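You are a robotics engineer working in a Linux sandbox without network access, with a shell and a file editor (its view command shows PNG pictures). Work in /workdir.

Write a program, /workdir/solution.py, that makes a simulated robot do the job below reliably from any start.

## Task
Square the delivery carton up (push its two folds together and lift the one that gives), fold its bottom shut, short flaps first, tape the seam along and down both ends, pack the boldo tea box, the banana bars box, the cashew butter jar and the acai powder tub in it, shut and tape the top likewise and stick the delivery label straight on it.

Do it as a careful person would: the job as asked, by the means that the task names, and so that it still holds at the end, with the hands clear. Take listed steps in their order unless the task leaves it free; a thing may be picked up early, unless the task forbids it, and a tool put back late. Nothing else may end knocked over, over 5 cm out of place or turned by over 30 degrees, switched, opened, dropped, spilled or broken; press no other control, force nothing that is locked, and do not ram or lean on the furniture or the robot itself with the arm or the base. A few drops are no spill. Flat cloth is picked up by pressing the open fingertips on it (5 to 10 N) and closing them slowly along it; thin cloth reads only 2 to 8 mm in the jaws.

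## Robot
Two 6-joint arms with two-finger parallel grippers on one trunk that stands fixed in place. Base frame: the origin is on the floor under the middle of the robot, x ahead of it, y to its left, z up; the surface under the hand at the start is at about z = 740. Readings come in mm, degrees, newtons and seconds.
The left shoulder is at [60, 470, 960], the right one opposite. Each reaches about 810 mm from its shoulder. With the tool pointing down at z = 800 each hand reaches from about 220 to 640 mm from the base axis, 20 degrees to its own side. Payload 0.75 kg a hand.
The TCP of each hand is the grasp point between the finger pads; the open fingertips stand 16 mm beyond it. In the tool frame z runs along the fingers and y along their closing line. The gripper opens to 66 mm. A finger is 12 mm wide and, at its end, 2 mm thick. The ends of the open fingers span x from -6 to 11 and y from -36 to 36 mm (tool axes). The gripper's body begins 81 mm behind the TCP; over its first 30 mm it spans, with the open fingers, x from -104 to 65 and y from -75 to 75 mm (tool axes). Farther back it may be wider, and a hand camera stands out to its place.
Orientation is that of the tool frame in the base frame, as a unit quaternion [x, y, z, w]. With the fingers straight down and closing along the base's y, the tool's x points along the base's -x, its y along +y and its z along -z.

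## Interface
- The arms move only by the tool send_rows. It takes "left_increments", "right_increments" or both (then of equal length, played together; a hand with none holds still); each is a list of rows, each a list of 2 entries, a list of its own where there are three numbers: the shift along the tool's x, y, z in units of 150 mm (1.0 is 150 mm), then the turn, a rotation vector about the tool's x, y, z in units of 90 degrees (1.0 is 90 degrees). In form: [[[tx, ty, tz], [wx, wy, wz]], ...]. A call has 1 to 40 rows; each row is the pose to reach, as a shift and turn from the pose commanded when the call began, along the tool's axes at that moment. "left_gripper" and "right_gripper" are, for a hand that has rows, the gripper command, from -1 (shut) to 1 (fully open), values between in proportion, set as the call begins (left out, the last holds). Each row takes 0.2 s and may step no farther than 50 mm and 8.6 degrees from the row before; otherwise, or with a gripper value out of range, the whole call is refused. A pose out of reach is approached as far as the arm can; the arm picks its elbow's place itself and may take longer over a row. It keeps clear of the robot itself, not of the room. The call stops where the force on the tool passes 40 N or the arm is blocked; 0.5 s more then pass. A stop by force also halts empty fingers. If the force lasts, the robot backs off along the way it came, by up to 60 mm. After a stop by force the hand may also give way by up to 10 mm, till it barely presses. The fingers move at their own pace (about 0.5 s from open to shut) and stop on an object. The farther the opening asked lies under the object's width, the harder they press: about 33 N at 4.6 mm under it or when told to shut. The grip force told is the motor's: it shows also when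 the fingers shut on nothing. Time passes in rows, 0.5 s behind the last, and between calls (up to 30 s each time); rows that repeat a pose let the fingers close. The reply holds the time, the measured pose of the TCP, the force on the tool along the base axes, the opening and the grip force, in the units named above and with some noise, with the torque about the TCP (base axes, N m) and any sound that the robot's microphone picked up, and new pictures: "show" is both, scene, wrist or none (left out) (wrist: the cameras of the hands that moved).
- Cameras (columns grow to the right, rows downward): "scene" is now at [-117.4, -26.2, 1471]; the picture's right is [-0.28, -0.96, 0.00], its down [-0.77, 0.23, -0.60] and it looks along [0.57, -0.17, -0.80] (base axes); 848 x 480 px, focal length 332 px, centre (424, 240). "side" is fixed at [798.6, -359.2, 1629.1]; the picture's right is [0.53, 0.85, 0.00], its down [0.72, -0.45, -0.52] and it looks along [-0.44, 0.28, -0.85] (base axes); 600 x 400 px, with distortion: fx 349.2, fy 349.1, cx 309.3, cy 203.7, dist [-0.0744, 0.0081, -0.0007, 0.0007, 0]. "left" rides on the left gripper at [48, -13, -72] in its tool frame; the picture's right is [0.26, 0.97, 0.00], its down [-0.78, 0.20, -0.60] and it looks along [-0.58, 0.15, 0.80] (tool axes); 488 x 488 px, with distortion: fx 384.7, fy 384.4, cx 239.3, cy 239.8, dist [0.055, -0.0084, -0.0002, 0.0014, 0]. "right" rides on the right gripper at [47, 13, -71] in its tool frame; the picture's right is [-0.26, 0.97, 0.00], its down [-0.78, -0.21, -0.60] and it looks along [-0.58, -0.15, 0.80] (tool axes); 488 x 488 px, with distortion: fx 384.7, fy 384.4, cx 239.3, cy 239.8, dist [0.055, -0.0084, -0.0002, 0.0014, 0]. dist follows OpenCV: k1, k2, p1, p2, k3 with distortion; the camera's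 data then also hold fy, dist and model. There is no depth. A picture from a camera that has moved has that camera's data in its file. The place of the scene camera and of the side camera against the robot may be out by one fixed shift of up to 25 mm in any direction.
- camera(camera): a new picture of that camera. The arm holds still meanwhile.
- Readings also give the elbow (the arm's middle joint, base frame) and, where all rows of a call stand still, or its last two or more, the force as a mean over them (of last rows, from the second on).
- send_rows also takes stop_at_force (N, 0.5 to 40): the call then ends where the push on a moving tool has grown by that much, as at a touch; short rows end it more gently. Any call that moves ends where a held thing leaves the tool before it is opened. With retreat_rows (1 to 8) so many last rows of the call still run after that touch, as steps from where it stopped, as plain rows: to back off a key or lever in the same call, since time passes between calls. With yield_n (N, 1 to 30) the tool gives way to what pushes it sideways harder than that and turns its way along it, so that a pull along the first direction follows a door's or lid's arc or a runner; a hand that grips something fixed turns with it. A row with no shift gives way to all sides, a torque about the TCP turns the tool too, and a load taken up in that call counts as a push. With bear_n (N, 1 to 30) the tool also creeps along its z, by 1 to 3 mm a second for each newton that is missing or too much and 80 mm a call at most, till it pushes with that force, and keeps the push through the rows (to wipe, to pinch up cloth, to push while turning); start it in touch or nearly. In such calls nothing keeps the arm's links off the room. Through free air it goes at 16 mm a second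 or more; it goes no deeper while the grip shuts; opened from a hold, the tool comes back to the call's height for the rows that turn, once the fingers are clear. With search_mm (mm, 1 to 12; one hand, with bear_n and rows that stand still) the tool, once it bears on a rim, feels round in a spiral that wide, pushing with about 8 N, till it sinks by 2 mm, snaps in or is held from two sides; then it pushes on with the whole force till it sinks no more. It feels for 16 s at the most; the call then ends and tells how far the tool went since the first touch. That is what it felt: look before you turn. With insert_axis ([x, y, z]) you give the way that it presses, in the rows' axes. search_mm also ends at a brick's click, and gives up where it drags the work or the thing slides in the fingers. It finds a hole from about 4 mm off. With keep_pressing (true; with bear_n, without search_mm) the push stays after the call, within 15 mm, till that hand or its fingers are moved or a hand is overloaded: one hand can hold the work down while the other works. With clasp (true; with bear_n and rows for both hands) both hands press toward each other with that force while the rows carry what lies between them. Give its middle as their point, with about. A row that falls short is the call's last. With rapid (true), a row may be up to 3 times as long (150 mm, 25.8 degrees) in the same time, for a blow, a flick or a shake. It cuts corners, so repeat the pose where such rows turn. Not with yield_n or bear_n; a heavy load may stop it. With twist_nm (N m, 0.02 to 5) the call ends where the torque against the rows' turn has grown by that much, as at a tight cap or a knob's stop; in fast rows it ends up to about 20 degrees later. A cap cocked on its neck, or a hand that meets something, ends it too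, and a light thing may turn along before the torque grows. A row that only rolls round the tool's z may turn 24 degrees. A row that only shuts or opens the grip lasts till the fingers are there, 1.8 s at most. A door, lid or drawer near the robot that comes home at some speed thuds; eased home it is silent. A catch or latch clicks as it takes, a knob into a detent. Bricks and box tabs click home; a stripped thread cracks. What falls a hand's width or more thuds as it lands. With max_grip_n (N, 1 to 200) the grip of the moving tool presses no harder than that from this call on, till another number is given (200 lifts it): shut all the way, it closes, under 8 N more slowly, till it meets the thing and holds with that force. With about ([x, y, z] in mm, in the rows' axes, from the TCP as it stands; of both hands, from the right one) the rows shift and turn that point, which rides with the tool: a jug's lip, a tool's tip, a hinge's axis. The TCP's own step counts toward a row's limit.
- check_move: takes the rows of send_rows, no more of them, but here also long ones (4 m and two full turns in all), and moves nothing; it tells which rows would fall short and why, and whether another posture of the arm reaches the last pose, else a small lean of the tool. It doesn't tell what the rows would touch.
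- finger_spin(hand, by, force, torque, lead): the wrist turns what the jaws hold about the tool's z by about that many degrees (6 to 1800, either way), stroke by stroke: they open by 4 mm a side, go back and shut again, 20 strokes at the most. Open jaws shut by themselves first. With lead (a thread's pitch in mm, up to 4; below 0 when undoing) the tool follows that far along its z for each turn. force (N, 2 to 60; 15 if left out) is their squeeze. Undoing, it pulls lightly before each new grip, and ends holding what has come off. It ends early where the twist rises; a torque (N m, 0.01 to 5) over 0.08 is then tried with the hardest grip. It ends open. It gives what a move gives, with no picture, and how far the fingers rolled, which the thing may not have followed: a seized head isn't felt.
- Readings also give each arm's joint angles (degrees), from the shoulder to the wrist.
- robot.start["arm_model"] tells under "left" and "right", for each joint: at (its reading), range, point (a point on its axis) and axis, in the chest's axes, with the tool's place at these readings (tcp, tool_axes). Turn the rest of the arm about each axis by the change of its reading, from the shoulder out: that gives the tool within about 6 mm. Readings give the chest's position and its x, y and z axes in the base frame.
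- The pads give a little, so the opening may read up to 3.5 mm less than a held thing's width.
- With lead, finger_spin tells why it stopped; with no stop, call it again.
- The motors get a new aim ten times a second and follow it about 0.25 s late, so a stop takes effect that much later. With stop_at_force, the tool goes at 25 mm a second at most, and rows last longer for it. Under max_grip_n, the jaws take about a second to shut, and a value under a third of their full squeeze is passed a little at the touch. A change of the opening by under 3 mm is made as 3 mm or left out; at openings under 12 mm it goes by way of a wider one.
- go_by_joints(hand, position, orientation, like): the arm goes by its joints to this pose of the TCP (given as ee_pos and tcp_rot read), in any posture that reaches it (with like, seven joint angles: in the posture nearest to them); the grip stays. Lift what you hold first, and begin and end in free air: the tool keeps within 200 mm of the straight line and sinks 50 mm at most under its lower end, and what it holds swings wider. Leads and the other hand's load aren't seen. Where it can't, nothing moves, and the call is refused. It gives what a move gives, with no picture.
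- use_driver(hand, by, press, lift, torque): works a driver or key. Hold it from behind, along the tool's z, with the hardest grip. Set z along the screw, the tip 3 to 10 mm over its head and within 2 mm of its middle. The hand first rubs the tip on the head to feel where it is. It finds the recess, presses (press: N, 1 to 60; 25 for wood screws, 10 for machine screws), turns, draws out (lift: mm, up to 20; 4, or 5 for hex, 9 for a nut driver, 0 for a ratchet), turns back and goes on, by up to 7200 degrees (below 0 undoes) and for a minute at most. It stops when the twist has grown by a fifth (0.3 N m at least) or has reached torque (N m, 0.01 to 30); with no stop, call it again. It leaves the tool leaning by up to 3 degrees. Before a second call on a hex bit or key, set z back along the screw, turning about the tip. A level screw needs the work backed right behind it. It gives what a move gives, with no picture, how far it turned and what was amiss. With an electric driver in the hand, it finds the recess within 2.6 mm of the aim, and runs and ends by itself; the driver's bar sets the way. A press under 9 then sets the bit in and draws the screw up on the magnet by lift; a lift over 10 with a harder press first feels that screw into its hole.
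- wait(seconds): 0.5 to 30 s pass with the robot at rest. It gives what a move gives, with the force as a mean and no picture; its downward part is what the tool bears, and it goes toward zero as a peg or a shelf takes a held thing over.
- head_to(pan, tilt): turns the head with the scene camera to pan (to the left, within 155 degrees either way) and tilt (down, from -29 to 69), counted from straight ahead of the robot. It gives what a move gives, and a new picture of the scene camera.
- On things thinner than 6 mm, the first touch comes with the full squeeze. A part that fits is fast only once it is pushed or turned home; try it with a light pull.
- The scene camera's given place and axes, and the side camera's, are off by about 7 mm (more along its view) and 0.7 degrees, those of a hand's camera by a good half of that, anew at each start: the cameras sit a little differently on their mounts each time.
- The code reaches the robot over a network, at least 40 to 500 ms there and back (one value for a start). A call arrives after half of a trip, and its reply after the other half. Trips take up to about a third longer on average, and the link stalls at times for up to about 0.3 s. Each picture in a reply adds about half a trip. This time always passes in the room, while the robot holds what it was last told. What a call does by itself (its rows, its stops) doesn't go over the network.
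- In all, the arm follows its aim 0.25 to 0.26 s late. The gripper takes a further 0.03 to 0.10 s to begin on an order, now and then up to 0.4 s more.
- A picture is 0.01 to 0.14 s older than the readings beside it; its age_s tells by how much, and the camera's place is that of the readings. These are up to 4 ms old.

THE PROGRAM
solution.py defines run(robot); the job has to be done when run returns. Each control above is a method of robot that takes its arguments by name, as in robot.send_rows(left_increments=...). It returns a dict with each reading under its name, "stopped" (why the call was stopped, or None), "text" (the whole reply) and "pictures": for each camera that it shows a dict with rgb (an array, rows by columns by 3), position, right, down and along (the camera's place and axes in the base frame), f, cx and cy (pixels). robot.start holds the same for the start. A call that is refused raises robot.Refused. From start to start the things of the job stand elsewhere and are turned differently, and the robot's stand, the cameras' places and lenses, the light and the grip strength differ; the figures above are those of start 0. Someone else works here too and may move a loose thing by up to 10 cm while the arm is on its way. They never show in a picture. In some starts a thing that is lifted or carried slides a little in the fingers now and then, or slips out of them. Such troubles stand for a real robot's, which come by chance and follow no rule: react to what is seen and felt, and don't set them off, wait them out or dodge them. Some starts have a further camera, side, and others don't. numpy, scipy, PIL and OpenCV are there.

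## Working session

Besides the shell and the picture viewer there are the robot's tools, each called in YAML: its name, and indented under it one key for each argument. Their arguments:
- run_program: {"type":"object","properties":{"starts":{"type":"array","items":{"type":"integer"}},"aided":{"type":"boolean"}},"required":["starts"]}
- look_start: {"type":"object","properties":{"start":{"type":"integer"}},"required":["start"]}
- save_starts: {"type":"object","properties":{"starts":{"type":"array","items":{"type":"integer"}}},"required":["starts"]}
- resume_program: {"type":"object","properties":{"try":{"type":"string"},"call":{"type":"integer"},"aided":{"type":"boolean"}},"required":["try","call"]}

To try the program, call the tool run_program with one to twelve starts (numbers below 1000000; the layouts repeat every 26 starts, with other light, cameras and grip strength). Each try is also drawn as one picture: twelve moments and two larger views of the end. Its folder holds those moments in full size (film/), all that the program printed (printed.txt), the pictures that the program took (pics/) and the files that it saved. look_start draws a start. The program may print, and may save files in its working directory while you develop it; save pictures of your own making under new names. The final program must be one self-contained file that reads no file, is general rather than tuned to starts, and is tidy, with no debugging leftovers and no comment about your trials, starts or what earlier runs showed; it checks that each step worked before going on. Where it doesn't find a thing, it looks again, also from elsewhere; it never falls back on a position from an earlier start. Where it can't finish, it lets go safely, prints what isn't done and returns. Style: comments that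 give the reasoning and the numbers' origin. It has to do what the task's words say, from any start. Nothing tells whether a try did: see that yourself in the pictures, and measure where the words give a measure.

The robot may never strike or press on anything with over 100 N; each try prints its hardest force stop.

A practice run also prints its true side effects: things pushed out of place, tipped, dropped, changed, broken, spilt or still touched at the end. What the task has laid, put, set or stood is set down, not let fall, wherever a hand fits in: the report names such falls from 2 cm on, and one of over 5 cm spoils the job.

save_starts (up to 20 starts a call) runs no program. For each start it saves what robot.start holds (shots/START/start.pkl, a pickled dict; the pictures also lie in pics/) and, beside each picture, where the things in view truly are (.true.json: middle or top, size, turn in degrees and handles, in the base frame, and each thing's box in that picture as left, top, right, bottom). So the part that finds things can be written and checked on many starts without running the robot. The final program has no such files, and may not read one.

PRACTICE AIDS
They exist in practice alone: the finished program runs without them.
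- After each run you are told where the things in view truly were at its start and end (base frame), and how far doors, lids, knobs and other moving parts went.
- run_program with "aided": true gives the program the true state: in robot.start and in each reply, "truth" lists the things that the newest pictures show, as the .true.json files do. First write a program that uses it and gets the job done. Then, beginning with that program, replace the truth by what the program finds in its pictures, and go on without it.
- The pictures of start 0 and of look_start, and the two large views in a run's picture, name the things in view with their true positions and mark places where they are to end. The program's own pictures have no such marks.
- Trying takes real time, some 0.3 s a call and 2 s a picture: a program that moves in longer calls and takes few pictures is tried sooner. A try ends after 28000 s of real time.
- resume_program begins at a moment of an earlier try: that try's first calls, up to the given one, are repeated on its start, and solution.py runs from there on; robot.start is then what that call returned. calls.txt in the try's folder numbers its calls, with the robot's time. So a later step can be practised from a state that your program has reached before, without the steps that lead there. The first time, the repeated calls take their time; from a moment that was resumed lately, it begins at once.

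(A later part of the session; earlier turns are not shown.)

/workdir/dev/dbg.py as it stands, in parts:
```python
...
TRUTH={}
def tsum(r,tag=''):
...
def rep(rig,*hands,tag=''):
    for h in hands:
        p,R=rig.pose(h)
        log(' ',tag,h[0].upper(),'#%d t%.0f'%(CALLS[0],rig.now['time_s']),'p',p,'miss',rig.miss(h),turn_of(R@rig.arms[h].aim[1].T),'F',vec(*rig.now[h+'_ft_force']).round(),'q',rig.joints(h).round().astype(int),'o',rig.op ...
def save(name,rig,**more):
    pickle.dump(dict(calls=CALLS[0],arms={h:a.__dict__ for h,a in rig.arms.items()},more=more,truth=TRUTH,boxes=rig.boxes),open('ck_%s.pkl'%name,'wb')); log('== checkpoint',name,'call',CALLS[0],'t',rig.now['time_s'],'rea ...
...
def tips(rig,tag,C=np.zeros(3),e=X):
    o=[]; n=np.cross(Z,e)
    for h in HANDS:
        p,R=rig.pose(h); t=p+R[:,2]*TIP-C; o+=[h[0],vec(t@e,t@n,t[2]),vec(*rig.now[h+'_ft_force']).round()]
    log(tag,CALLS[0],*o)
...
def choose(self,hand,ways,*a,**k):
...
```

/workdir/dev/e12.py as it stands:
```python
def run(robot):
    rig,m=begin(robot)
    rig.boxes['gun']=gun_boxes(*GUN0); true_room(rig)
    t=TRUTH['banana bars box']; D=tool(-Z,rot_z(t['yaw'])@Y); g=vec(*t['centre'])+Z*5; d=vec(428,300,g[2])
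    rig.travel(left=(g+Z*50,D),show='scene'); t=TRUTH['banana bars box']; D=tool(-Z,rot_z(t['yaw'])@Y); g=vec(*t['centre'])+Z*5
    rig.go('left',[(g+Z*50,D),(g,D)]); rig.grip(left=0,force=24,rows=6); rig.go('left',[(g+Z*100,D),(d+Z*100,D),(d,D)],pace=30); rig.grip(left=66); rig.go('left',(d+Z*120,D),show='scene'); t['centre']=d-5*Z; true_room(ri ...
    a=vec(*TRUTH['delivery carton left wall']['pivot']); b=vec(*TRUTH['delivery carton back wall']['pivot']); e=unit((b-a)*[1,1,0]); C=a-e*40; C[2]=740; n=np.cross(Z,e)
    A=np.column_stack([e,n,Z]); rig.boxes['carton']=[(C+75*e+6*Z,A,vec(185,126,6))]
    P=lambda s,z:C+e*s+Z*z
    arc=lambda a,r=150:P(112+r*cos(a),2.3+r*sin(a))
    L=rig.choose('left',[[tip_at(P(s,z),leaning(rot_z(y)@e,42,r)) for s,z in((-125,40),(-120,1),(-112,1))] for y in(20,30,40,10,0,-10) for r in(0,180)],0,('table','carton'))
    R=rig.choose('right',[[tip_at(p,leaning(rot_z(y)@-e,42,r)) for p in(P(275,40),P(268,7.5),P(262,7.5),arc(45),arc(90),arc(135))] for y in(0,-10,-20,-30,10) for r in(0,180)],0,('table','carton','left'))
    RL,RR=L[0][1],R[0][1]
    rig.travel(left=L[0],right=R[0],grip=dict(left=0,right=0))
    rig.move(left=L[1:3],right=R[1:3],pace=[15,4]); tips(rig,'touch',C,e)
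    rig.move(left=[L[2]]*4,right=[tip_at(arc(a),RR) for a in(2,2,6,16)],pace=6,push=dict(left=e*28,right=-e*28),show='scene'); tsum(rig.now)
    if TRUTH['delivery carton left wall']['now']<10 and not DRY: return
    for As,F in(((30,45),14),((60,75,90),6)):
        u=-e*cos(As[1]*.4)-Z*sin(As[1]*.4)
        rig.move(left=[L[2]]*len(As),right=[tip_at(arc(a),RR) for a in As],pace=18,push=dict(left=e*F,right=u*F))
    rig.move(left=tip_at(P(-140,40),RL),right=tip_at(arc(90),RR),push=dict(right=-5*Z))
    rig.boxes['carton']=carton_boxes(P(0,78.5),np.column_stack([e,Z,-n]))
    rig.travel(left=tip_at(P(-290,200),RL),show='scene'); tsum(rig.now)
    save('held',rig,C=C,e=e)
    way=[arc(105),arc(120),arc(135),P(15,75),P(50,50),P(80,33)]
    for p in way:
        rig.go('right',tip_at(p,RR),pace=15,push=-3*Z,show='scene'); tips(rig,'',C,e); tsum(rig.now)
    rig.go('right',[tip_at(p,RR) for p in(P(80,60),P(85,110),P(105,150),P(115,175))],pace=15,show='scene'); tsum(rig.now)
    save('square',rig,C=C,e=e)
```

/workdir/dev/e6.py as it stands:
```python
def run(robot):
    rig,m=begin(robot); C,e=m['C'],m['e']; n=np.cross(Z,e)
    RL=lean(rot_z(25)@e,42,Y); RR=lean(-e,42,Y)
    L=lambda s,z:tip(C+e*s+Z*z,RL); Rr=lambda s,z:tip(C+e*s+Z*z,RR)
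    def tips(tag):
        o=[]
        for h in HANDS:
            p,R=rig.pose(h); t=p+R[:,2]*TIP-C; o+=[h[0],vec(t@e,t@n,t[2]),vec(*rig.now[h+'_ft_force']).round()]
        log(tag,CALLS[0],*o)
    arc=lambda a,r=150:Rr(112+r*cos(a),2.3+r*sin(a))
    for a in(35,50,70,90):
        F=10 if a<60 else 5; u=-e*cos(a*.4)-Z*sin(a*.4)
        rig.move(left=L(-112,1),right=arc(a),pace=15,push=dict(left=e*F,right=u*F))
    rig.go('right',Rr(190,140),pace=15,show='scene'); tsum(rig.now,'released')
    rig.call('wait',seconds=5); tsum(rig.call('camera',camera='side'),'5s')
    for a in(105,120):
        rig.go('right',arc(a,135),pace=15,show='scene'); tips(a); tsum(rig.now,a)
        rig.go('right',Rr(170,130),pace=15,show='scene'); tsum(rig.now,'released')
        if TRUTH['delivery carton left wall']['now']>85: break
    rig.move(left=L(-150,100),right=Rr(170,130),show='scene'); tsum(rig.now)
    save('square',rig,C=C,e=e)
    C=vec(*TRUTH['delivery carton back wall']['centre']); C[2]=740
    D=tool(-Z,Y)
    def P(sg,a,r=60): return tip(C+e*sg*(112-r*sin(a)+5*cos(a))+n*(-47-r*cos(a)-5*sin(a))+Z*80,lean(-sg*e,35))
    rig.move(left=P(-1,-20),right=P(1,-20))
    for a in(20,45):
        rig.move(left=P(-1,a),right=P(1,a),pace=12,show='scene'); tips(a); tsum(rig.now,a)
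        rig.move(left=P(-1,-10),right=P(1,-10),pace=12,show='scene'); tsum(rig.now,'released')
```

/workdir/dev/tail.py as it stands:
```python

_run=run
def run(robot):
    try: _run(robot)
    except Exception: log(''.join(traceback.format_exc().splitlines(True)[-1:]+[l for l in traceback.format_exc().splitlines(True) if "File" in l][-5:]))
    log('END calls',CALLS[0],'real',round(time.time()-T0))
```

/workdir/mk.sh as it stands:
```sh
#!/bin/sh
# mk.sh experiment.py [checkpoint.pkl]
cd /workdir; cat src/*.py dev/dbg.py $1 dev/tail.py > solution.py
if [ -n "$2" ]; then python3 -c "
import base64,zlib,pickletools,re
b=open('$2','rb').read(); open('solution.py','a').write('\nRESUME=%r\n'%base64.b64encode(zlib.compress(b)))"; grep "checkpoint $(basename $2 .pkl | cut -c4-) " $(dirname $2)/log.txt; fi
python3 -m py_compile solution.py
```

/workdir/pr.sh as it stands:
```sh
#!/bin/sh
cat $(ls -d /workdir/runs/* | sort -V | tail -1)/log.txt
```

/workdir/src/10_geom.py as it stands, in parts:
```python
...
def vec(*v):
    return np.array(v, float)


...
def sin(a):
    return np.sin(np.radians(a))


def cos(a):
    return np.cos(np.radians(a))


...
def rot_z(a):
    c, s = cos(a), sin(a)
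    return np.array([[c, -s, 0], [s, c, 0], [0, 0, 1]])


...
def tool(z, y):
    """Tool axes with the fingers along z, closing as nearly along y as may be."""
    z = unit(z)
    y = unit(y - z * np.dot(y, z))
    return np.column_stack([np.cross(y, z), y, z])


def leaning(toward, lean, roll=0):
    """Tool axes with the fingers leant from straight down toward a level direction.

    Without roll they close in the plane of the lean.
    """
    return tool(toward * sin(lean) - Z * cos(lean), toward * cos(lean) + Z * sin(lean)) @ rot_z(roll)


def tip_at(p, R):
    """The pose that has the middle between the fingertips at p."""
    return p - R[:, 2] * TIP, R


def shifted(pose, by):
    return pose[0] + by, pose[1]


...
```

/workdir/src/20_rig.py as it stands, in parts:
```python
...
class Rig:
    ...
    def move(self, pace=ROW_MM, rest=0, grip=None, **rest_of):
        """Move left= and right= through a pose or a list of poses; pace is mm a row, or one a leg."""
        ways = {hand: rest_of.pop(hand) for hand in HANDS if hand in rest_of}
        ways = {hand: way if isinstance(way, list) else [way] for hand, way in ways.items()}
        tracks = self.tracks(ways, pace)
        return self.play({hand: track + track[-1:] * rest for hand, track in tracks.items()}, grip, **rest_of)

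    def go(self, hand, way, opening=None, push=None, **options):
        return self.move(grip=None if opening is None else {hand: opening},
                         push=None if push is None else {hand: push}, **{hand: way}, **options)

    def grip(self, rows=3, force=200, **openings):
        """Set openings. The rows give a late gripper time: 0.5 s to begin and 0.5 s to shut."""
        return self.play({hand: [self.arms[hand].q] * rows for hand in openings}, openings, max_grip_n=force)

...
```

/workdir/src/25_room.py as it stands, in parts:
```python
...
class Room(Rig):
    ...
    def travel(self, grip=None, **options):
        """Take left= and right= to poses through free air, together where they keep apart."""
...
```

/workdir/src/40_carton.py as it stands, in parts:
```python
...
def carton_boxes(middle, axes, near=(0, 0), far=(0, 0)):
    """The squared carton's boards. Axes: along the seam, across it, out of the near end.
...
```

run_program:
  starts: [0]
  aided: true

```text
start 0: the program ran to its end; ended at 40 s after 22 calls; force stops 0; side effects: none; picture: runs/025_start0/film.png
truly, at the start (base frame, mm): boldo tea box middle [259.0, 185.0, 770.0], turned 67.0 degrees; delivery carton inside top [339.0, -188.0, 818.0], turned -92.0 degrees; banana bars box middle [415.0, 50.0, 761.0], turned -15.0 degrees; cashew butter jar middle [389.0, 217.0, 773.0], turned 52.0 degrees; acai powder tub middle [558.0, -55.0, 777.0], turned 93.0 degrees; delivery label middle [535.0, 95.0, 815.0], turned -87.0 degrees; label feeder middle [561.0, 96.0, 777.0], turned -87.0 degrees; delivery carton back wall middle [379.0, -339.0, 751.0], turned to 178.0 degrees (shut 90.0, open 0.0); delivery carton back top flap middle [467.0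, -342.0, 751.0], turned to 0.0 degrees (shut 90.0, open 0.0); delivery carton back bottom flap middle [290.0, -336.0, 751.0], turned to 0.0 degrees (shut 90.0, open 0.0); delivery carton left bottom flap middle [300.0, -152.0, 748.0], turned to 0.0 degrees (shut 90.0, open 0.0); delivery carton left wall middle [385.0, -154.0, 748.0], turned to 2.0 degrees (shut 90.0, open 0.0); delivery carton front top flap middle [472.0, -193.0, 742.0], turned to 0.0 degrees (shut 90.0, open 0.0); delivery carton front bottom flap middle [295.0, -187.0, 742.0], turned to 0.0 degrees (shut 90.0, open 0.0); delivery carton left top flap middle [470.0, -157.0, 748.0], turned to 0.0 degrees (shut 90.0, open 0.0); leaflet middle [736.0, -259.0, 873.0], turned -87.0 degrees
truly, at the end (base frame, mm): boldo tea box middle [259.0, 185.0, 770.0], turned 67.0 degrees; delivery carton inside top [355.0, -72.0, 818.0], turned -93.0 degrees; banana bars box middle [428.0, 298.0, 761.0], turned -15.0 degrees; cashew butter jar middle [389.0, 217.0, 773.0], turned 52.0 degrees; acai powder tub middle [558.0, -55.0, 777.0], turned 93.0 degrees; delivery label middle [535.0, 95.0, 815.0], turned -87.0 degrees; delivery carton back wall middle [391.0, -220.0, 782.0], turned to 166.0 degrees (shut 90.0, open 0.0); delivery carton right wall middle [389.0, -258.0, 760.0], turned to 14.0 degrees (shut 90.0, open 0.0); delivery carton back bottom flap middle [302.0, -215.0, 782.0], turned to 0.0 degrees (shut 90.0, open 0.0); delivery carton right bottom flap middle [304.0, -252.0, 760.0], turned to 0.8 degrees (shut 90.0, open 0.0); delivery carton back top flap middle [480.0, -225.0, 782.0], turned to 0.0 degrees (shut 90.0, open 0.0); delivery carton right top flap middle [474.0, -263.0, 760.0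], turned to 0.8 degrees (shut 90.0, open 0.0); delivery carton left wall middle [402.0, -37.0, 764.0], turned to 14.0 degrees (shut 90.0, open 0.0); label feeder middle [561.0, 96.0, 777.0], turned -87.0 degrees; delivery carton left bottom flap middle [317.0, -32.0, 764.0], turned to 0.1 degrees (shut 90.0, open 0.0); delivery carton left top flap middle [487.0, -42.0, 764.0], turned to -0.3 degrees (shut 90.0, open 0.0)
truly, parts that move: delivery carton back wall turns from 90 (shut) to 0 (open) degrees: 178 at the start, 90 to 178 on the way, 166 at the end; delivery carton back top flap turns from 90 (shut) to 0 (open) degrees: 0 at the start, 0 to 0 on the way, 0 at the end; delivery carton back bottom flap turns from 90 (shut) to 0 (open) degrees: 0 at the start, 0 to 0 on the way, 0 at the end; delivery carton left bottom flap turns from 90 (shut) to 0 (open) degrees: 0 at the start, 0 to 0.1 on the way, 0.1 at the end; delivery carton left wall turns from 90 (shut) to 0 (open) degrees: 2 at the start, 2 to 90 on the way, 14 at the end; delivery carton front top flap turns from 90 (shut) to 0 (open) degrees: 0 at the start, 0 to 0.1 on the way, 0 at the end; delivery carton front bottom flap turns from 90 (shut) to 0 (open) degrees: 0 at the start, 0 to 0.1 on the way, 0.1 at the end; delivery carton left top flap turns from 90 (shut) to 0 (open) degrees: 0 at the start, -0.3 to 0 on the way, -0.3 at the end
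```

```bash
cd /workdir; ./pr.sh
```

```text
touch 10 l [-112.8    0.4    1.2] [-8. 10.  4.] r [262.2  -1.6   8.1] [ 2. -3. -1.]
  TRUE  in[339, -188, 819] y-92 W=18 B:l0,r0,f0,b0 T:l0,r?,f0,b0 
  TRUE  in[355, -70, 818] y-93 C[399, -73, 742] y-93 tilt0 W=26 B:l0,r1,f0,b0 T:l0,r?,f?,b0 
== checkpoint held call 15 t 28.9 real 71
 16 l [-292.7    0.7  201.4] [10. -7. -4.] r [ 73.5  -1.3 145. ] [-7. -3.  2.]
  TRUE  in[355, -70, 818] y-93 C[399, -73, 742] y-93 tilt0 W=26 B:l0,r1,f0,b0 T:l0,r?,f?,b0 
 17 l [-292.7    0.7  201.4] [ 9. -6. -4.] r [ 37.3  -0.7 130.6] [-7. -3.  3.]
  TRUE  in[355, -70, 818] y-93 C[399, -73, 742] y-93 tilt0 W=26 B:l0,r1,f0,b0 T:l?,r?,f0,b0 
 18 l [-292.7    0.7  201.4] [ 9. -6. -2.] r [  6.2  -0.2 106.7] [-7. -3.  3.]
  TRUE  in[355, -70, 818] y-93 C[399, -73, 742] y-93 tilt0 W=26 B:l0,r1,f0,b0 T:l0,r?,f0,b0 
 19 l [-292.7    0.7  201.4] [ 9. -7. -2.] r [15.7  0.5 73.7] [2. 1. 5.]
  TRUE  in[355, -70, 818] y-93 C[399, -73, 742] y-93 tilt0 W=26 B:l0,r1,f0,b0 T:l0,r?,f0,b0 
 20 l [-292.7    0.7  201.4] [10. -7. -3.] r [50.1 -1.  48.8] [2. 1. 3.]
  TRUE  in[354, -71, 818] y-93 W=16 B:l0,r0,f0,b0 T:l0,r?,f0,b0 
 21 l [-292.7    0.7  201.4] [ 9. -7. -3.] r [79.7 -1.6 31.3] [1. 1. 4.]
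  TRUE  in[354, -82, 830] y-93 W=12 B:l0,r0,f0,b0 T:l0,r?,f0,b0 
  TRUE  in[355, -72, 818] y-93 W=14 B:l0,r0,f0,b0 T:l0,r?,f0,b0 
== checkpoint square call 22 t 39.6 real 97
END calls 22 real 97
```

```bash
cd /workdir; python3 - <<'E'
s=open('dev/e12.py').read()
a=s.index("    for As,F in")
s=s[:a]+'''    save('ajar',rig,C=C,e=e,RL=RL,RR=RR)
    for As,F in(((30,45),14),((60,80),6)):
        u=-e*cos(As[1]*.4)-Z*sin(As[1]*.4)
        rig.move(left=[L[2]]*len(As),right=[tip_at(arc(a),RR) for a in As],pace=18,push=dict(left=e*F,right=u*F))
    def V(a,slide=0):
        r=150+3.5/np.tan(np.radians(a/2))-min(25,17.4/sin(a))
        return tip_at(P(110+r*cos(a)+3.5*sin(a)-9.7+slide,3.5+r*sin(a)-3.5*cos(a)+8.7),RR)
    rig.grip(right=24,rows=2)
    rig.go('right',V(90),pace=8,push=-8*Z); tips(rig,'V',C,e)
    rig.go('left',tip_at(P(-140,40),RL))
    rig.boxes['carton']=carton_boxes(P(0,78.5),np.column_stack([e,Z,-n]))
    rig.travel(left=tip_at(P(-290,200),RL),show='scene'); tsum(rig.now)
    for way in([V(105),V(120),V(135)],[V(150,20)],[V(160,40)],[V(168,50)]):
        rig.go('right',way,pace=15,push=-6*Z,show='scene'); tips(rig,'',C,e); tsum(rig.now)
    rig.go('right',[V(150,30),V(130,10),V(110),V(90),shifted(V(90),30*(Z+e))],pace=20,show='scene'); tsum(rig.now)
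    save('square',rig,C=C,e=e)
'''
open('dev/e12.py','w').write(s)
E
./mk.sh dev/e12.py; ./dry.py
```

```text
  chose left [11] of 12 gap 15 [48. 52. 69. 51. 44.  2.]
  chose right [0] of 10 gap 21 [-24.  27. 123.  46.  59. -57.]
== checkpoint ajar call 11 t 21.6 real 0
== checkpoint square call 22 t 41.20000000000001 real 0
END calls 22 real 0
```

run_program:
  starts: [0]
  aided: true

```text
start 0: the program ran to its end; ended at 40 s after 22 calls; force stops 0; side effects: none; picture: runs/026_start0/film.png
truly, at the start (base frame, mm): boldo tea box middle [259.0, 185.0, 770.0], turned 67.0 degrees; delivery carton inside top [339.0, -188.0, 818.0], turned -92.0 degrees; banana bars box middle [415.0, 50.0, 761.0], turned -15.0 degrees; cashew butter jar middle [389.0, 217.0, 773.0], turned 52.0 degrees; acai powder tub middle [558.0, -55.0, 777.0], turned 93.0 degrees; delivery label middle [535.0, 95.0, 815.0], turned -87.0 degrees; label feeder middle [561.0, 96.0, 777.0], turned -87.0 degrees; delivery carton back wall middle [379.0, -339.0, 751.0], turned to 178.0 degrees (shut 90.0, open 0.0); delivery carton back top flap middle [467.0, -342.0, 751.0], turned to 0.0 degrees (shut 90.0, open 0.0); delivery carton back bottom flap middle [290.0, -336.0, 751.0], turned to 0.0 degrees (shut 90.0, open 0.0); delivery carton left bottom flap middle [300.0, -152.0, 748.0], turned to 0.0 degrees (shut 90.0, open 0.0); delivery carton left wall middle [385.0, -154.0, 748.0], turned to 2.0 degrees (shut 90.0, open 0.0); delivery carton front top flap middle [472.0, -193.0, 742.0], turned to 0.0 degrees (shut 90.0, open 0.0); delivery carton front bottom flap middle [295.0, -187.0, 742.0], turned to 0.0 degrees (shut 90.0, open 0.0); delivery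 carton left top flap middle [470.0, -157.0, 748.0], turned to 0.0 degrees (shut 90.0, open 0.0); leaflet middle [736.0, -259.0, 873.0], turned -87.0 degrees
truly, at the end (base frame, mm): delivery carton middle [403.0, -48.0, 782.0], turned -92.0 degrees; boldo tea box middle [259.0, 185.0, 770.0], turned 67.0 degrees; delivery carton inside top [357.0, -74.0, 854.0], turned -92.0 degrees; banana bars box middle [428.0, 298.0, 761.0], turned -15.0 degrees; cashew butter jar middle [389.0, 217.0, 773.0], turned 52.0 degrees; acai powder tub middle [558.0, -55.0, 777.0], turned 93.0 degrees; delivery label middle [535.0, 95.0, 815.0], turned -87.0 degrees; delivery carton left wall middle [404.0, -21.0, 826.0], turned to 21.5 degrees (shut 90.0, open 0.0); delivery carton left bottom flap middle [319.0, -18.0, 826.0], turned to 0.0 degrees (shut 90.0, open 0.0); delivery carton back wall middle [398.0, -199.0, 786.0], turned to 158.5 degrees (shut 90.0, open 0.0); delivery carton left top flap middle [488.0, -24.0, 827.0], turned to -0.5 degrees (shut 90.0, open 0.0); delivery carton back bottom flap middle [309.0, -196.0, 786.0], turned to 0.0 degrees (shut 90.0, open 0.0); delivery carton right wall middle [397.0, -226.0, 742.0], turned to 21.5 degrees (shut 90.0, open 0.0); delivery carton back top flap middle [487.0, -202.0, 786.0], turned to 0.0 degrees (shut 90.0, open 0.0); delivery carton right bottom flap middle [312.0, -223.0, 743.0], turned to 1.1 degrees (shut 90.0, open 0.0); delivery carton right top flap middle [482.0, -228.0, 743.0], turned to 1.0 degrees (shut 90.0, open 0.0)
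truly, parts that move: delivery carton back wall turns from 90 (shut) to 0 (open) degrees: 178 at the start, 88.2 to 178 on the way, 158.5 at the end; delivery carton back top flap turns from 90 (shut) to 0 (open) degrees: 0 at the start, 0 to 0 on the way, 0 at the end; delivery carton back bottom flap turns from 90 (shut) to 0 (open) degrees: 0 at the start, 0 to 0 on the way, 0 at the end; delivery carton left bottom flap turns from 90 (shut) to 0 (open) degrees: 0 at the start, 0 to 0 on the way, 0 at the end; delivery carton left wall turns from 90 (shut) to 0 (open) degrees: 2 at the start, 2 to 91.8 on the way, 21.5 at the end; delivery carton front top flap turns from 90 (shut) to 0 (open) degrees: 0 at the start, 0 to 1.6 on the way, 1.6 at the end; delivery carton front bottom flap turns from 90 (shut) to 0 (open) degrees: 0 at the start, 0 to 0.9 on the way, 0.9 at the end; delivery carton left top flap turns from 90 (shut) to 0 (open) degrees: 0 at the start, -0.5 to 0 on the way, -0.5 at the end
```

```bash
cd /workdir; ./pr.sh
```

```text
touch 10 l [-113.2   -0.1    0.2] [-8. 10.  4.] r [261.8  -2.4   8.2] [ 0. -2. -0.]
  TRUE  in[339, -188, 818] y-92 W=17 B:l0,r0,f0,b0 T:l0,r?,f0,b0 
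== checkpoint ajar call 11 t 21.8 real 48
V 15 l [-117.2    8.2   -0.1] [-7. 13.  3.] r [113.9   3.3 144.5] [-8. -7.  4.]
  TRUE  in[357, -74, 854] y-92 C[402, -47, 782] y-92 tilt22 W=29 B:l0,r0,f0,b0 T:l0,r?,f?,b0 
 18 l [-291.2   -2.2  196.9] [ 8. -6. -4.] r [ 15.   -1.6 101.5] [-7. -3.  2.]
  TRUE  in[357, -74, 854] y-92 C[402, -47, 782] y-92 tilt22 W=29 B:l0,r0,f0,b0 T:l0,r?,f0,b0 
 19 l [-291.2   -2.2  196.9] [ 8. -6. -4.] r [15.4 -1.1 76.1] [ 2. -1.  4.]
  TRUE  in[357, -74, 854] y-92 C[402, -47, 782] y-92 tilt22 W=29 B:l0,r0,f0,b0 T:l0,r?,f0,b0 
 20 l [-291.2   -2.2  196.9] [ 9. -7. -4.] r [24.2 -0.8 55.8] [2. 1. 4.]
  TRUE  in[357, -74, 854] y-92 C[402, -47, 782] y-92 tilt22 W=25 B:l0,r0,f0,b0 T:l0,r?,f0,b0 
 21 l [-291.2   -2.1  196.9] [ 9. -6. -3.] r [27.6 -1.1 40.9] [0. 1. 8.]
  TRUE  in[357, -70, 856] y-92 C[403, -47, 784] y-92 tilt19 W=17 B:l0,r0,f0,b0 T:l0,r?,f1,b0 
  TRUE  in[357, -74, 854] y-92 C[403, -48, 782] y-92 tilt21 W=21 B:l0,r1,f0,b0 T:l0,r?,f?,b0 
== checkpoint square call 22 t 40.4 real 96
END calls 22 real 96
```

```bash
cd /workdir; python3 - <<'E'
s=open('dev/e12.py').read()
a=s.index("    arc=lambda")
s=s[:a]+'''    save('parked',rig)
    def F(a,lean,ds=0,dz=0):
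        y=-e*cos(lean)+Z*sin(lean)
        return tip_at(P(111+150*cos(a)+ds,2.8+150*sin(a)+dz)+26*y,leaning(-e,lean))
    L=rig.choose('left',[[tip_at(P(s,z),leaning(rot_z(y)@e,44,r)) for s,z in((-125,40),(-120,1),(-112,1))] for y in(0,10,20,30,-10) for r in(0,180)],0,('table','carton'))
    RL=L[0][1]
    rig.travel(left=L[0],right=F(2,42,15,35),grip=dict(left=0,right=50))
    rig.move(left=L[1:3],right=[F(2,42,7),F(2,42)],pace=[15,4]); tips(rig,'touch',C,e)
    rig.move(left=[L[2]]*4,right=[F(a,42) for a in(2,2,6,16)],pace=6,push=dict(left=e*28,right=-e*28),show='scene'); tsum(rig.now)
    if TRUTH['delivery carton left wall']['now']<10 and not DRY: return
    for As,f in((((30,40),(45,36)),14),(((60,30),(80,20)),6)):
        u=-e*cos(As[1][0]*.4)-Z*sin(As[1][0]*.4)
        rig.move(left=[L[2]]*len(As),right=[F(*a) for a in As],pace=18,push=dict(left=e*f,right=u*f))
    rig.go('right',F(85,0,0,2),pace=8,push=-8*Z,show='scene'); tips(rig,'V',C,e); tsum(rig.now)
    rig.go('left',tip_at(P(-140,40),RL))
    rig.boxes['carton']=carton_boxes(P(0,78.5),np.column_stack([e,Z,-n]))
    rig.travel(left=tip_at(P(-290,200),RL),show='scene'); tsum(rig.now)
    if TRUTH['delivery carton left wall']['now']<70 and not DRY: return
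    V=lambda a,ds=0:F(a,-5,ds,7)
    for way in([V(100),V(120),V(135)],[V(150,20)],[V(160,40)],[V(168,50)]):
        rig.go('right',way,pace=15,push=-6*Z,show='scene'); tips(rig,'',C,e); tsum(rig.now)
    rig.go('right',[V(150,30),V(130,10),V(110),V(90),shifted(V(90),30*Z)],pace=20,show='scene'); tsum(rig.now)
    save('square',rig,C=C,e=e)
'''
open('dev/e12.py','w').write(s)
E
./mk.sh dev/e12.py; ./dry.py
```

```text
== checkpoint parked call 8 t 14.2 real 0
  chose left [9] of 10 gap 11 [47. 52. 70. 55. 43. -2.]
== checkpoint square call 21 t 40.6 real 0
END calls 21 real 0
```

run_program:
  starts: [0]
  aided: true

```text
start 0: the program ran to its end; ended at 34 s after 18 calls; force stops 1, the hardest at 42 N; side effects: ord carton back is still touched; picture: runs/027_start0/film.png
truly, at the start (base frame, mm): boldo tea box middle [259.0, 185.0, 770.0], turned 67.0 degrees; delivery carton inside top [339.0, -188.0, 818.0], turned -92.0 degrees; banana bars box middle [415.0, 50.0, 761.0], turned -15.0 degrees; cashew butter jar middle [389.0, 217.0, 773.0], turned 52.0 degrees; acai powder tub middle [558.0, -55.0, 777.0], turned 93.0 degrees; delivery label middle [535.0, 95.0, 815.0], turned -87.0 degrees; label feeder middle [561.0, 96.0, 777.0], turned -87.0 degrees; delivery carton back wall middle [379.0, -339.0, 751.0], turned to 178.0 degrees (shut 90.0, open 0.0); delivery carton back top flap middle [467.0, -342.0, 751.0], turned to 0.0 degrees (shut 90.0, open 0.0); delivery carton back bottom flap middle [290.0, -336.0, 751.0], turned to 0.0 degrees (shut 90.0, open 0.0); delivery carton left bottom flap middle [300.0, -152.0, 748.0], turned to 0.0 degrees (shut 90.0, open 0.0); delivery carton left wall middle [385.0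, -154.0, 748.0], turned to 2.0 degrees (shut 90.0, open 0.0); delivery carton front top flap middle [472.0, -193.0, 742.0], turned to 0.0 degrees (shut 90.0, open 0.0); delivery carton front bottom flap middle [295.0, -187.0, 742.0], turned to 0.0 degrees (shut 90.0, open 0.0); delivery carton left top flap middle [470.0, -157.0, 748.0], turned to 0.0 degrees (shut 90.0, open 0.0); leaflet middle [736.0, -259.0, 873.0], turned -87.0 degrees
truly, at the end (base frame, mm): delivery carton middle [392.0, -185.0, 742.0], turned -91.0 degrees; boldo tea box middle [259.0, 185.0, 770.0], turned 67.0 degrees; delivery carton inside top [347.0, -184.0, 818.0], turned -91.0 degrees; banana bars box middle [428.0, 299.0, 761.0], turned -15.0 degrees; cashew butter jar middle [389.0, 217.0, 773.0], turned 52.0 degrees; acai powder tub middle [558.0, -55.0, 777.0], turned 93.0 degrees; delivery label middle [535.0, 95.0, 815.0], turned -87.0 degrees; delivery carton back wall middle [395.0, -79.0, 851.0], turned to 45.0 degrees (shut 90.0, open 0.0); delivery carton right wall middle [390.0, -243.0, 798.0], turned to 135.0 degrees (shut 90.0, open 0.0); delivery carton back top flap middle [483.0, -81.0, 851.0], turned to 0.0 degrees (shut 90.0, open 0.0); delivery carton back bottom flap middle [306.0, -77.0, 851.0], turned to 0.0 degrees (shut 90.0, open 0.0); delivery carton right top flap middle [475.0, -245.0, 798.0], turned to -0.0 degrees (shut 90.0, open 0.0); delivery carton right bottom flap middle [305.0, -241.0, 798.0], turned to -0.0 degrees (shut 90.0, open 0.0); delivery carton front top flap middle [481.0, -187.0, 742.0], turned to 0.1 degrees (shut 90.0, open 0.0); delivery carton front bottom flap middle [303.0, -183.0, 742.0], turned to 0.0 degrees (shut 90.0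, open 0.0); delivery carton left wall middle [396.0, -21.0, 795.0], turned to 135.0 degrees (shut 90.0, open 0.0)
truly, parts that move: delivery carton back wall turns from 90 (shut) to 0 (open) degrees: 178 at the start, 45 to 178 on the way, 45 at the end; delivery carton back top flap turns from 90 (shut) to 0 (open) degrees: 0 at the start, 0 to 0 on the way, 0 at the end; delivery carton back bottom flap turns from 90 (shut) to 0 (open) degrees: 0 at the start, 0 to 0 on the way, 0 at the end; delivery carton left bottom flap turns from 90 (shut) to 0 (open) degrees: 0 at the start, 0 to 0 on the way, 0 at the end; delivery carton left wall turns from 90 (shut) to 0 (open) degrees: 2 at the start, 2 to 135 on the way, 135 at the end; delivery carton front top flap turns from 90 (shut) to 0 (open) degrees: 0 at the start, 0 to 0.1 on the way, 0.1 at the end; delivery carton front bottom flap turns from 90 (shut) to 0 (open) degrees: 0 at the start, 0 to 0 on the way, 0 at the end; delivery carton left top flap turns from 90 (shut) to 0 (open) degrees: 0 at the start, 0 to 0 on the way, 0 at the end
```

```bash
cd /workdir; ./pr.sh
```

```text
== checkpoint parked call 8 t 14.5 real 30
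touch 10 l [-113.2   -0.1    0.9] [-7. 10.  5.] r [242.5   0.1  26.6] [ 3. -2. -0.]
  TRUE  in[340, -188, 819] y-93 W=17 B:l0,r0,f0,b0 T:l0,r?,f0,b0 
V 14 l [-110.5    0.1   -0.1] [0. 3. 0.] r [100.3   1.5 155.4] [-8. -5.  9.]
  TRUE  in[340, -192, 819] y-92 C[385, -193, 742] y-92 tilt0 W=84 B:l0,r0,f0,b0 T:l0,r?,f0,b0 
  TRUE  in[340, -192, 818] y-92 C[385, -193, 742] y-92 tilt0 W=84 B:l0,r0,f0,b0 T:l0,r?,f0,b0 
 17 l [-293.2   -0.   201.3] [10. -6. -3.] r [-20.1   0.6 114.6] [ -8. -10.   7.]
  TRUE  in[340, -192, 818] y-92 C[384, -193, 742] y-92 tilt0 W=135 B:l?,r0,f0,b0 T:l?,r0,f0,b0 
  ! 18 send_rows ['stops so far: 1, the hardest at 42 N', 'stopped in row 3 (right hand): the force on the tool passed its limit at 42 N (the readings are from after the stop); the commanded pose is now the measured one'] stopped in row 3 (right hand): the force on the tool passed its limit at 42 N (the readings are from after the stop); the commanded pose is now the measured one
<run_path>.Trouble: a move was stopped: stopped in row 3 (right hand): the force on the tool passed its limit at 42 N (the readings are from after the stop); the commanded pose is now the measured one
  File "solution.py", line 673, in run
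  File "solution.py", line 331, in go
  File "solution.py", line 328, in move
  File "solution.py", line 293, in play
  File "solution.py", line 265, in lose_track

END calls 18 real 87
```

```bash
cd /workdir; python3 - <<'E'
s=open('dev/e12.py').read()
a=s.index("    rig.boxes['gun']"); b=s.index("    a=vec(*TRUTH")
s=s[:a]+'''    D=tool(-Z,Y)
    rig.travel(right=tip_at(vec(380,-265,775),D)); rig.go('right',[tip_at(vec(380,-265,752),D),tip_at(vec(342,-235,752),D)],pace=12,push=-4*Z); rep(rig,'right')
    rig.go('right',tip_at(vec(342,-235,820),D),show='scene'); tsum(rig.now)
'''+s[b:]
s=s.replace("    save('parked',rig)\n","")
a=s.index("    for way in([V(100)")
s=s[:a]+'''    for top in(155,168):
        way=[V(a) for a in np.linspace(100,top,6)]
        rig.go('right',way,pace=18,push=-5*Z,show='scene'); tips(rig,'',C,e); tsum(rig.now)
        if top==155: save('over',rig,C=C,e=e)
    rig.go('right',way[::-1]+[V(90),shifted(V(90),30*Z)],pace=20,show='scene'); tsum(rig.now)
    save('square',rig,C=C,e=e)
'''
s=s.replace("way=[V(a) for a in np.linspace(100,top,6)]\n        rig.go('right',way,","way=[V(a) for a in np.linspace(100,top,6)]\n        rig.go('right',way if top==155 else way[-1:],")
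open('dev/e13.py','w').write(s)
E
./mk.sh dev/e13.py runs/027_start0/ck_parked.pkl; ./dry.py
```

```text
== checkpoint parked call 8 t 14.5 real 30
  chose left [9] of 10 gap 11 [47. 52. 70. 55. 43. -2.]
== checkpoint over call 20 t 25.4 real 0
== checkpoint square call 22 t 30.4 real 0
END calls 22 real 0
```

resume_program:
  try: "027_start0"
  call: 8
  aided: true

```text
start 0: the program ran to its end; ended at 39 s after 12 calls; force stops 1, the hardest at 42 N; side effects: ord carton back is still touched; picture: runs/028_start0/film.png
truly, at the start (base frame, mm): boldo tea box middle [259.0, 185.0, 770.0], turned 67.0 degrees; delivery carton inside top [339.0, -188.0, 818.0], turned -92.0 degrees; banana bars box middle [415.0, 50.0, 761.0], turned -15.0 degrees; cashew butter jar middle [389.0, 217.0, 773.0], turned 52.0 degrees; acai powder tub middle [558.0, -55.0, 777.0], turned 93.0 degrees; delivery label middle [535.0, 95.0, 815.0], turned -87.0 degrees; label feeder middle [561.0, 96.0, 777.0], turned -87.0 degrees; delivery carton back wall middle [379.0, -339.0, 751.0], turned to 178.0 degrees (shut 90.0, open 0.0); delivery carton back top flap middle [467.0, -342.0, 751.0], turned to 0.0 degrees (shut 90.0, open 0.0); delivery carton back bottom flap middle [290.0, -336.0, 751.0], turned to 0.0 degrees (shut 90.0, open 0.0); delivery carton left bottom flap middle [300.0, -152.0, 748.0], turned to 0.0 degrees (shut 90.0, open 0.0); delivery carton left wall middle [385.0, -154.0, 748.0], turned to 2.0 degrees (shut 90.0, open 0.0); delivery carton front top flap middle [472.0, -193.0, 742.0], turned to 0.0 degrees (shut 90.0, open 0.0); delivery carton front bottom flap middle [295.0, -187.0, 742.0], turned to 0.0 degrees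 (shut 90.0, open 0.0); delivery carton left top flap middle [470.0, -157.0, 748.0], turned to 0.0 degrees (shut 90.0, open 0.0); leaflet middle [736.0, -259.0, 873.0], turned -87.0 degrees
truly, at the end (base frame, mm): delivery carton middle [396.0, -163.0, 742.0], turned -91.0 degrees; boldo tea box middle [259.0, 185.0, 770.0], turned 67.0 degrees; delivery carton inside top [351.0, -162.0, 818.0], turned -91.0 degrees; banana bars box middle [428.0, 299.0, 761.0], turned -15.0 degrees; cashew butter jar middle [389.0, 217.0, 773.0], turned 52.0 degrees; acai powder tub middle [558.0, -55.0, 777.0], turned 93.0 degrees; delivery label middle [535.0, 95.0, 815.0], turned -87.0 degrees; delivery carton back wall middle [399.0, -57.0, 851.0], turned to 45.0 degrees (shut 90.0, open 0.0); delivery carton right wall middle [394.0, -221.0, 798.0], turned to 135.0 degrees (shut 90.0, open 0.0); delivery carton back top flap middle [487.0, -59.0, 851.0], turned to 0.0 degrees (shut 90.0, open 0.0); delivery carton back bottom flap middle [310.0, -55.0, 851.0], turned to 0.0 degrees (shut 90.0, open 0.0); delivery carton right top flap middle [479.0, -224.0, 798.0], turned to -0.0 degrees (shut 90.0, open 0.0); delivery carton right bottom flap middle [309.0, -219.0, 798.0], turned to -0.0 degrees (shut 90.0, open 0.0); delivery carton front top flap middle [485.0, -165.0, 742.0], turned to 0.1 degrees (shut 90.0, open 0.0); delivery carton front bottom flap middle [307.0, -161.0, 742.0], turned to 0.0 degrees (shut 90.0, open 0.0); delivery carton left wall middle [400.0, 1.0, 795.0], turned to 135.0 degrees (shut 90.0, open 0.0)
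truly, parts that move: delivery carton back wall turns from 90 (shut) to 0 (open) degrees: 178 at the start, 45 to 178 on the way, 45 at the end; delivery carton back top flap turns from 90 (shut) to 0 (open) degrees: 0 at the start, 0 to 0 on the way, 0 at the end; delivery carton back bottom flap turns from 90 (shut) to 0 (open) degrees: 0 at the start, 0 to 0 on the way, 0 at the end; delivery carton left bottom flap turns from 90 (shut) to 0 (open) degrees: 0 at the start, 0 to 0 on the way, 0 at the end; delivery carton left wall turns from 90 (shut) to 0 (open) degrees: 2 at the start, 2 to 135 on the way, 135 at the end; delivery carton front top flap turns from 90 (shut) to 0 (open) degrees: 0 at the start, 0 to 0.1 on the way, 0.1 at the end; delivery carton front bottom flap turns from 90 (shut) to 0 (open) degrees: 0 at the start, 0 to 0 on the way, 0 at the end; delivery carton left top flap turns from 90 (shut) to 0 (open) degrees: 0 at the start, 0 to 0 on the way, 0 at the end
```

```bash
cd /workdir; ./pr.sh
```

```text
   R #10 t19 p [ 343.  -237.1  767.9] miss [ 1.  -2.1 -0.1] [-0.4 -0.1  0.1] F [ 7.  6. -5.] q [ 40  26 117   0  38  40] o 66.0
  TRUE  in[335, -184, 818] y-92 W=2 B:l0,r?,f0,b0 T:l0,r?,f0,b0 
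touch 13 l [-113.2    0.5    0.3] [-4.  7.  5.] r [242.    1.1  25.9] [ 3. -2.  0.]
  TRUE  in[334, -186, 819] y-93 C[379, -188, 742] y-93 tilt0 W=17 B:l0,r0,f0,b0 T:l0,r?,f0,b0 
V 17 l [-110.4   -2.5   -0.3] [-2.  7.  5.] r [ 99.8   0.5 156. ] [-7. -6.  8.]
  TRUE  in[333, -190, 818] y-92 C[378, -192, 742] y-92 tilt0 W=85 B:l0,r0,f0,b0 T:l0,r?,f0,b0 
  TRUE  in[333, -190, 818] y-92 C[378, -192, 742] y-92 tilt0 W=85 B:l0,r0,f0,b0 T:l0,r?,f0,b0 
  ! 20 send_rows ['stops so far: 1, the hardest at 42 N', 'stopped in row 13 (right hand): the force on the tool passed its limit at 42 N (the readings are from after the stop); the commanded pose is now the measured one'] stopped in row 13 (right hand): the force on the tool passed its limit at 42 N (the readings are from after the stop); the commanded pose is now the measured one
<run_path>.Trouble: a move was stopped: stopped in row 13 (right hand): the force on the tool passed its limit at 42 N (the readings are from after the stop); the commanded pose is now the measured one
  File "solution.py", line 672, in run
  File "solution.py", line 331, in go
  File "solution.py", line 328, in move
  File "solution.py", line 293, in play
  File "solution.py", line 265, in lose_track

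END calls 20 real 93
```

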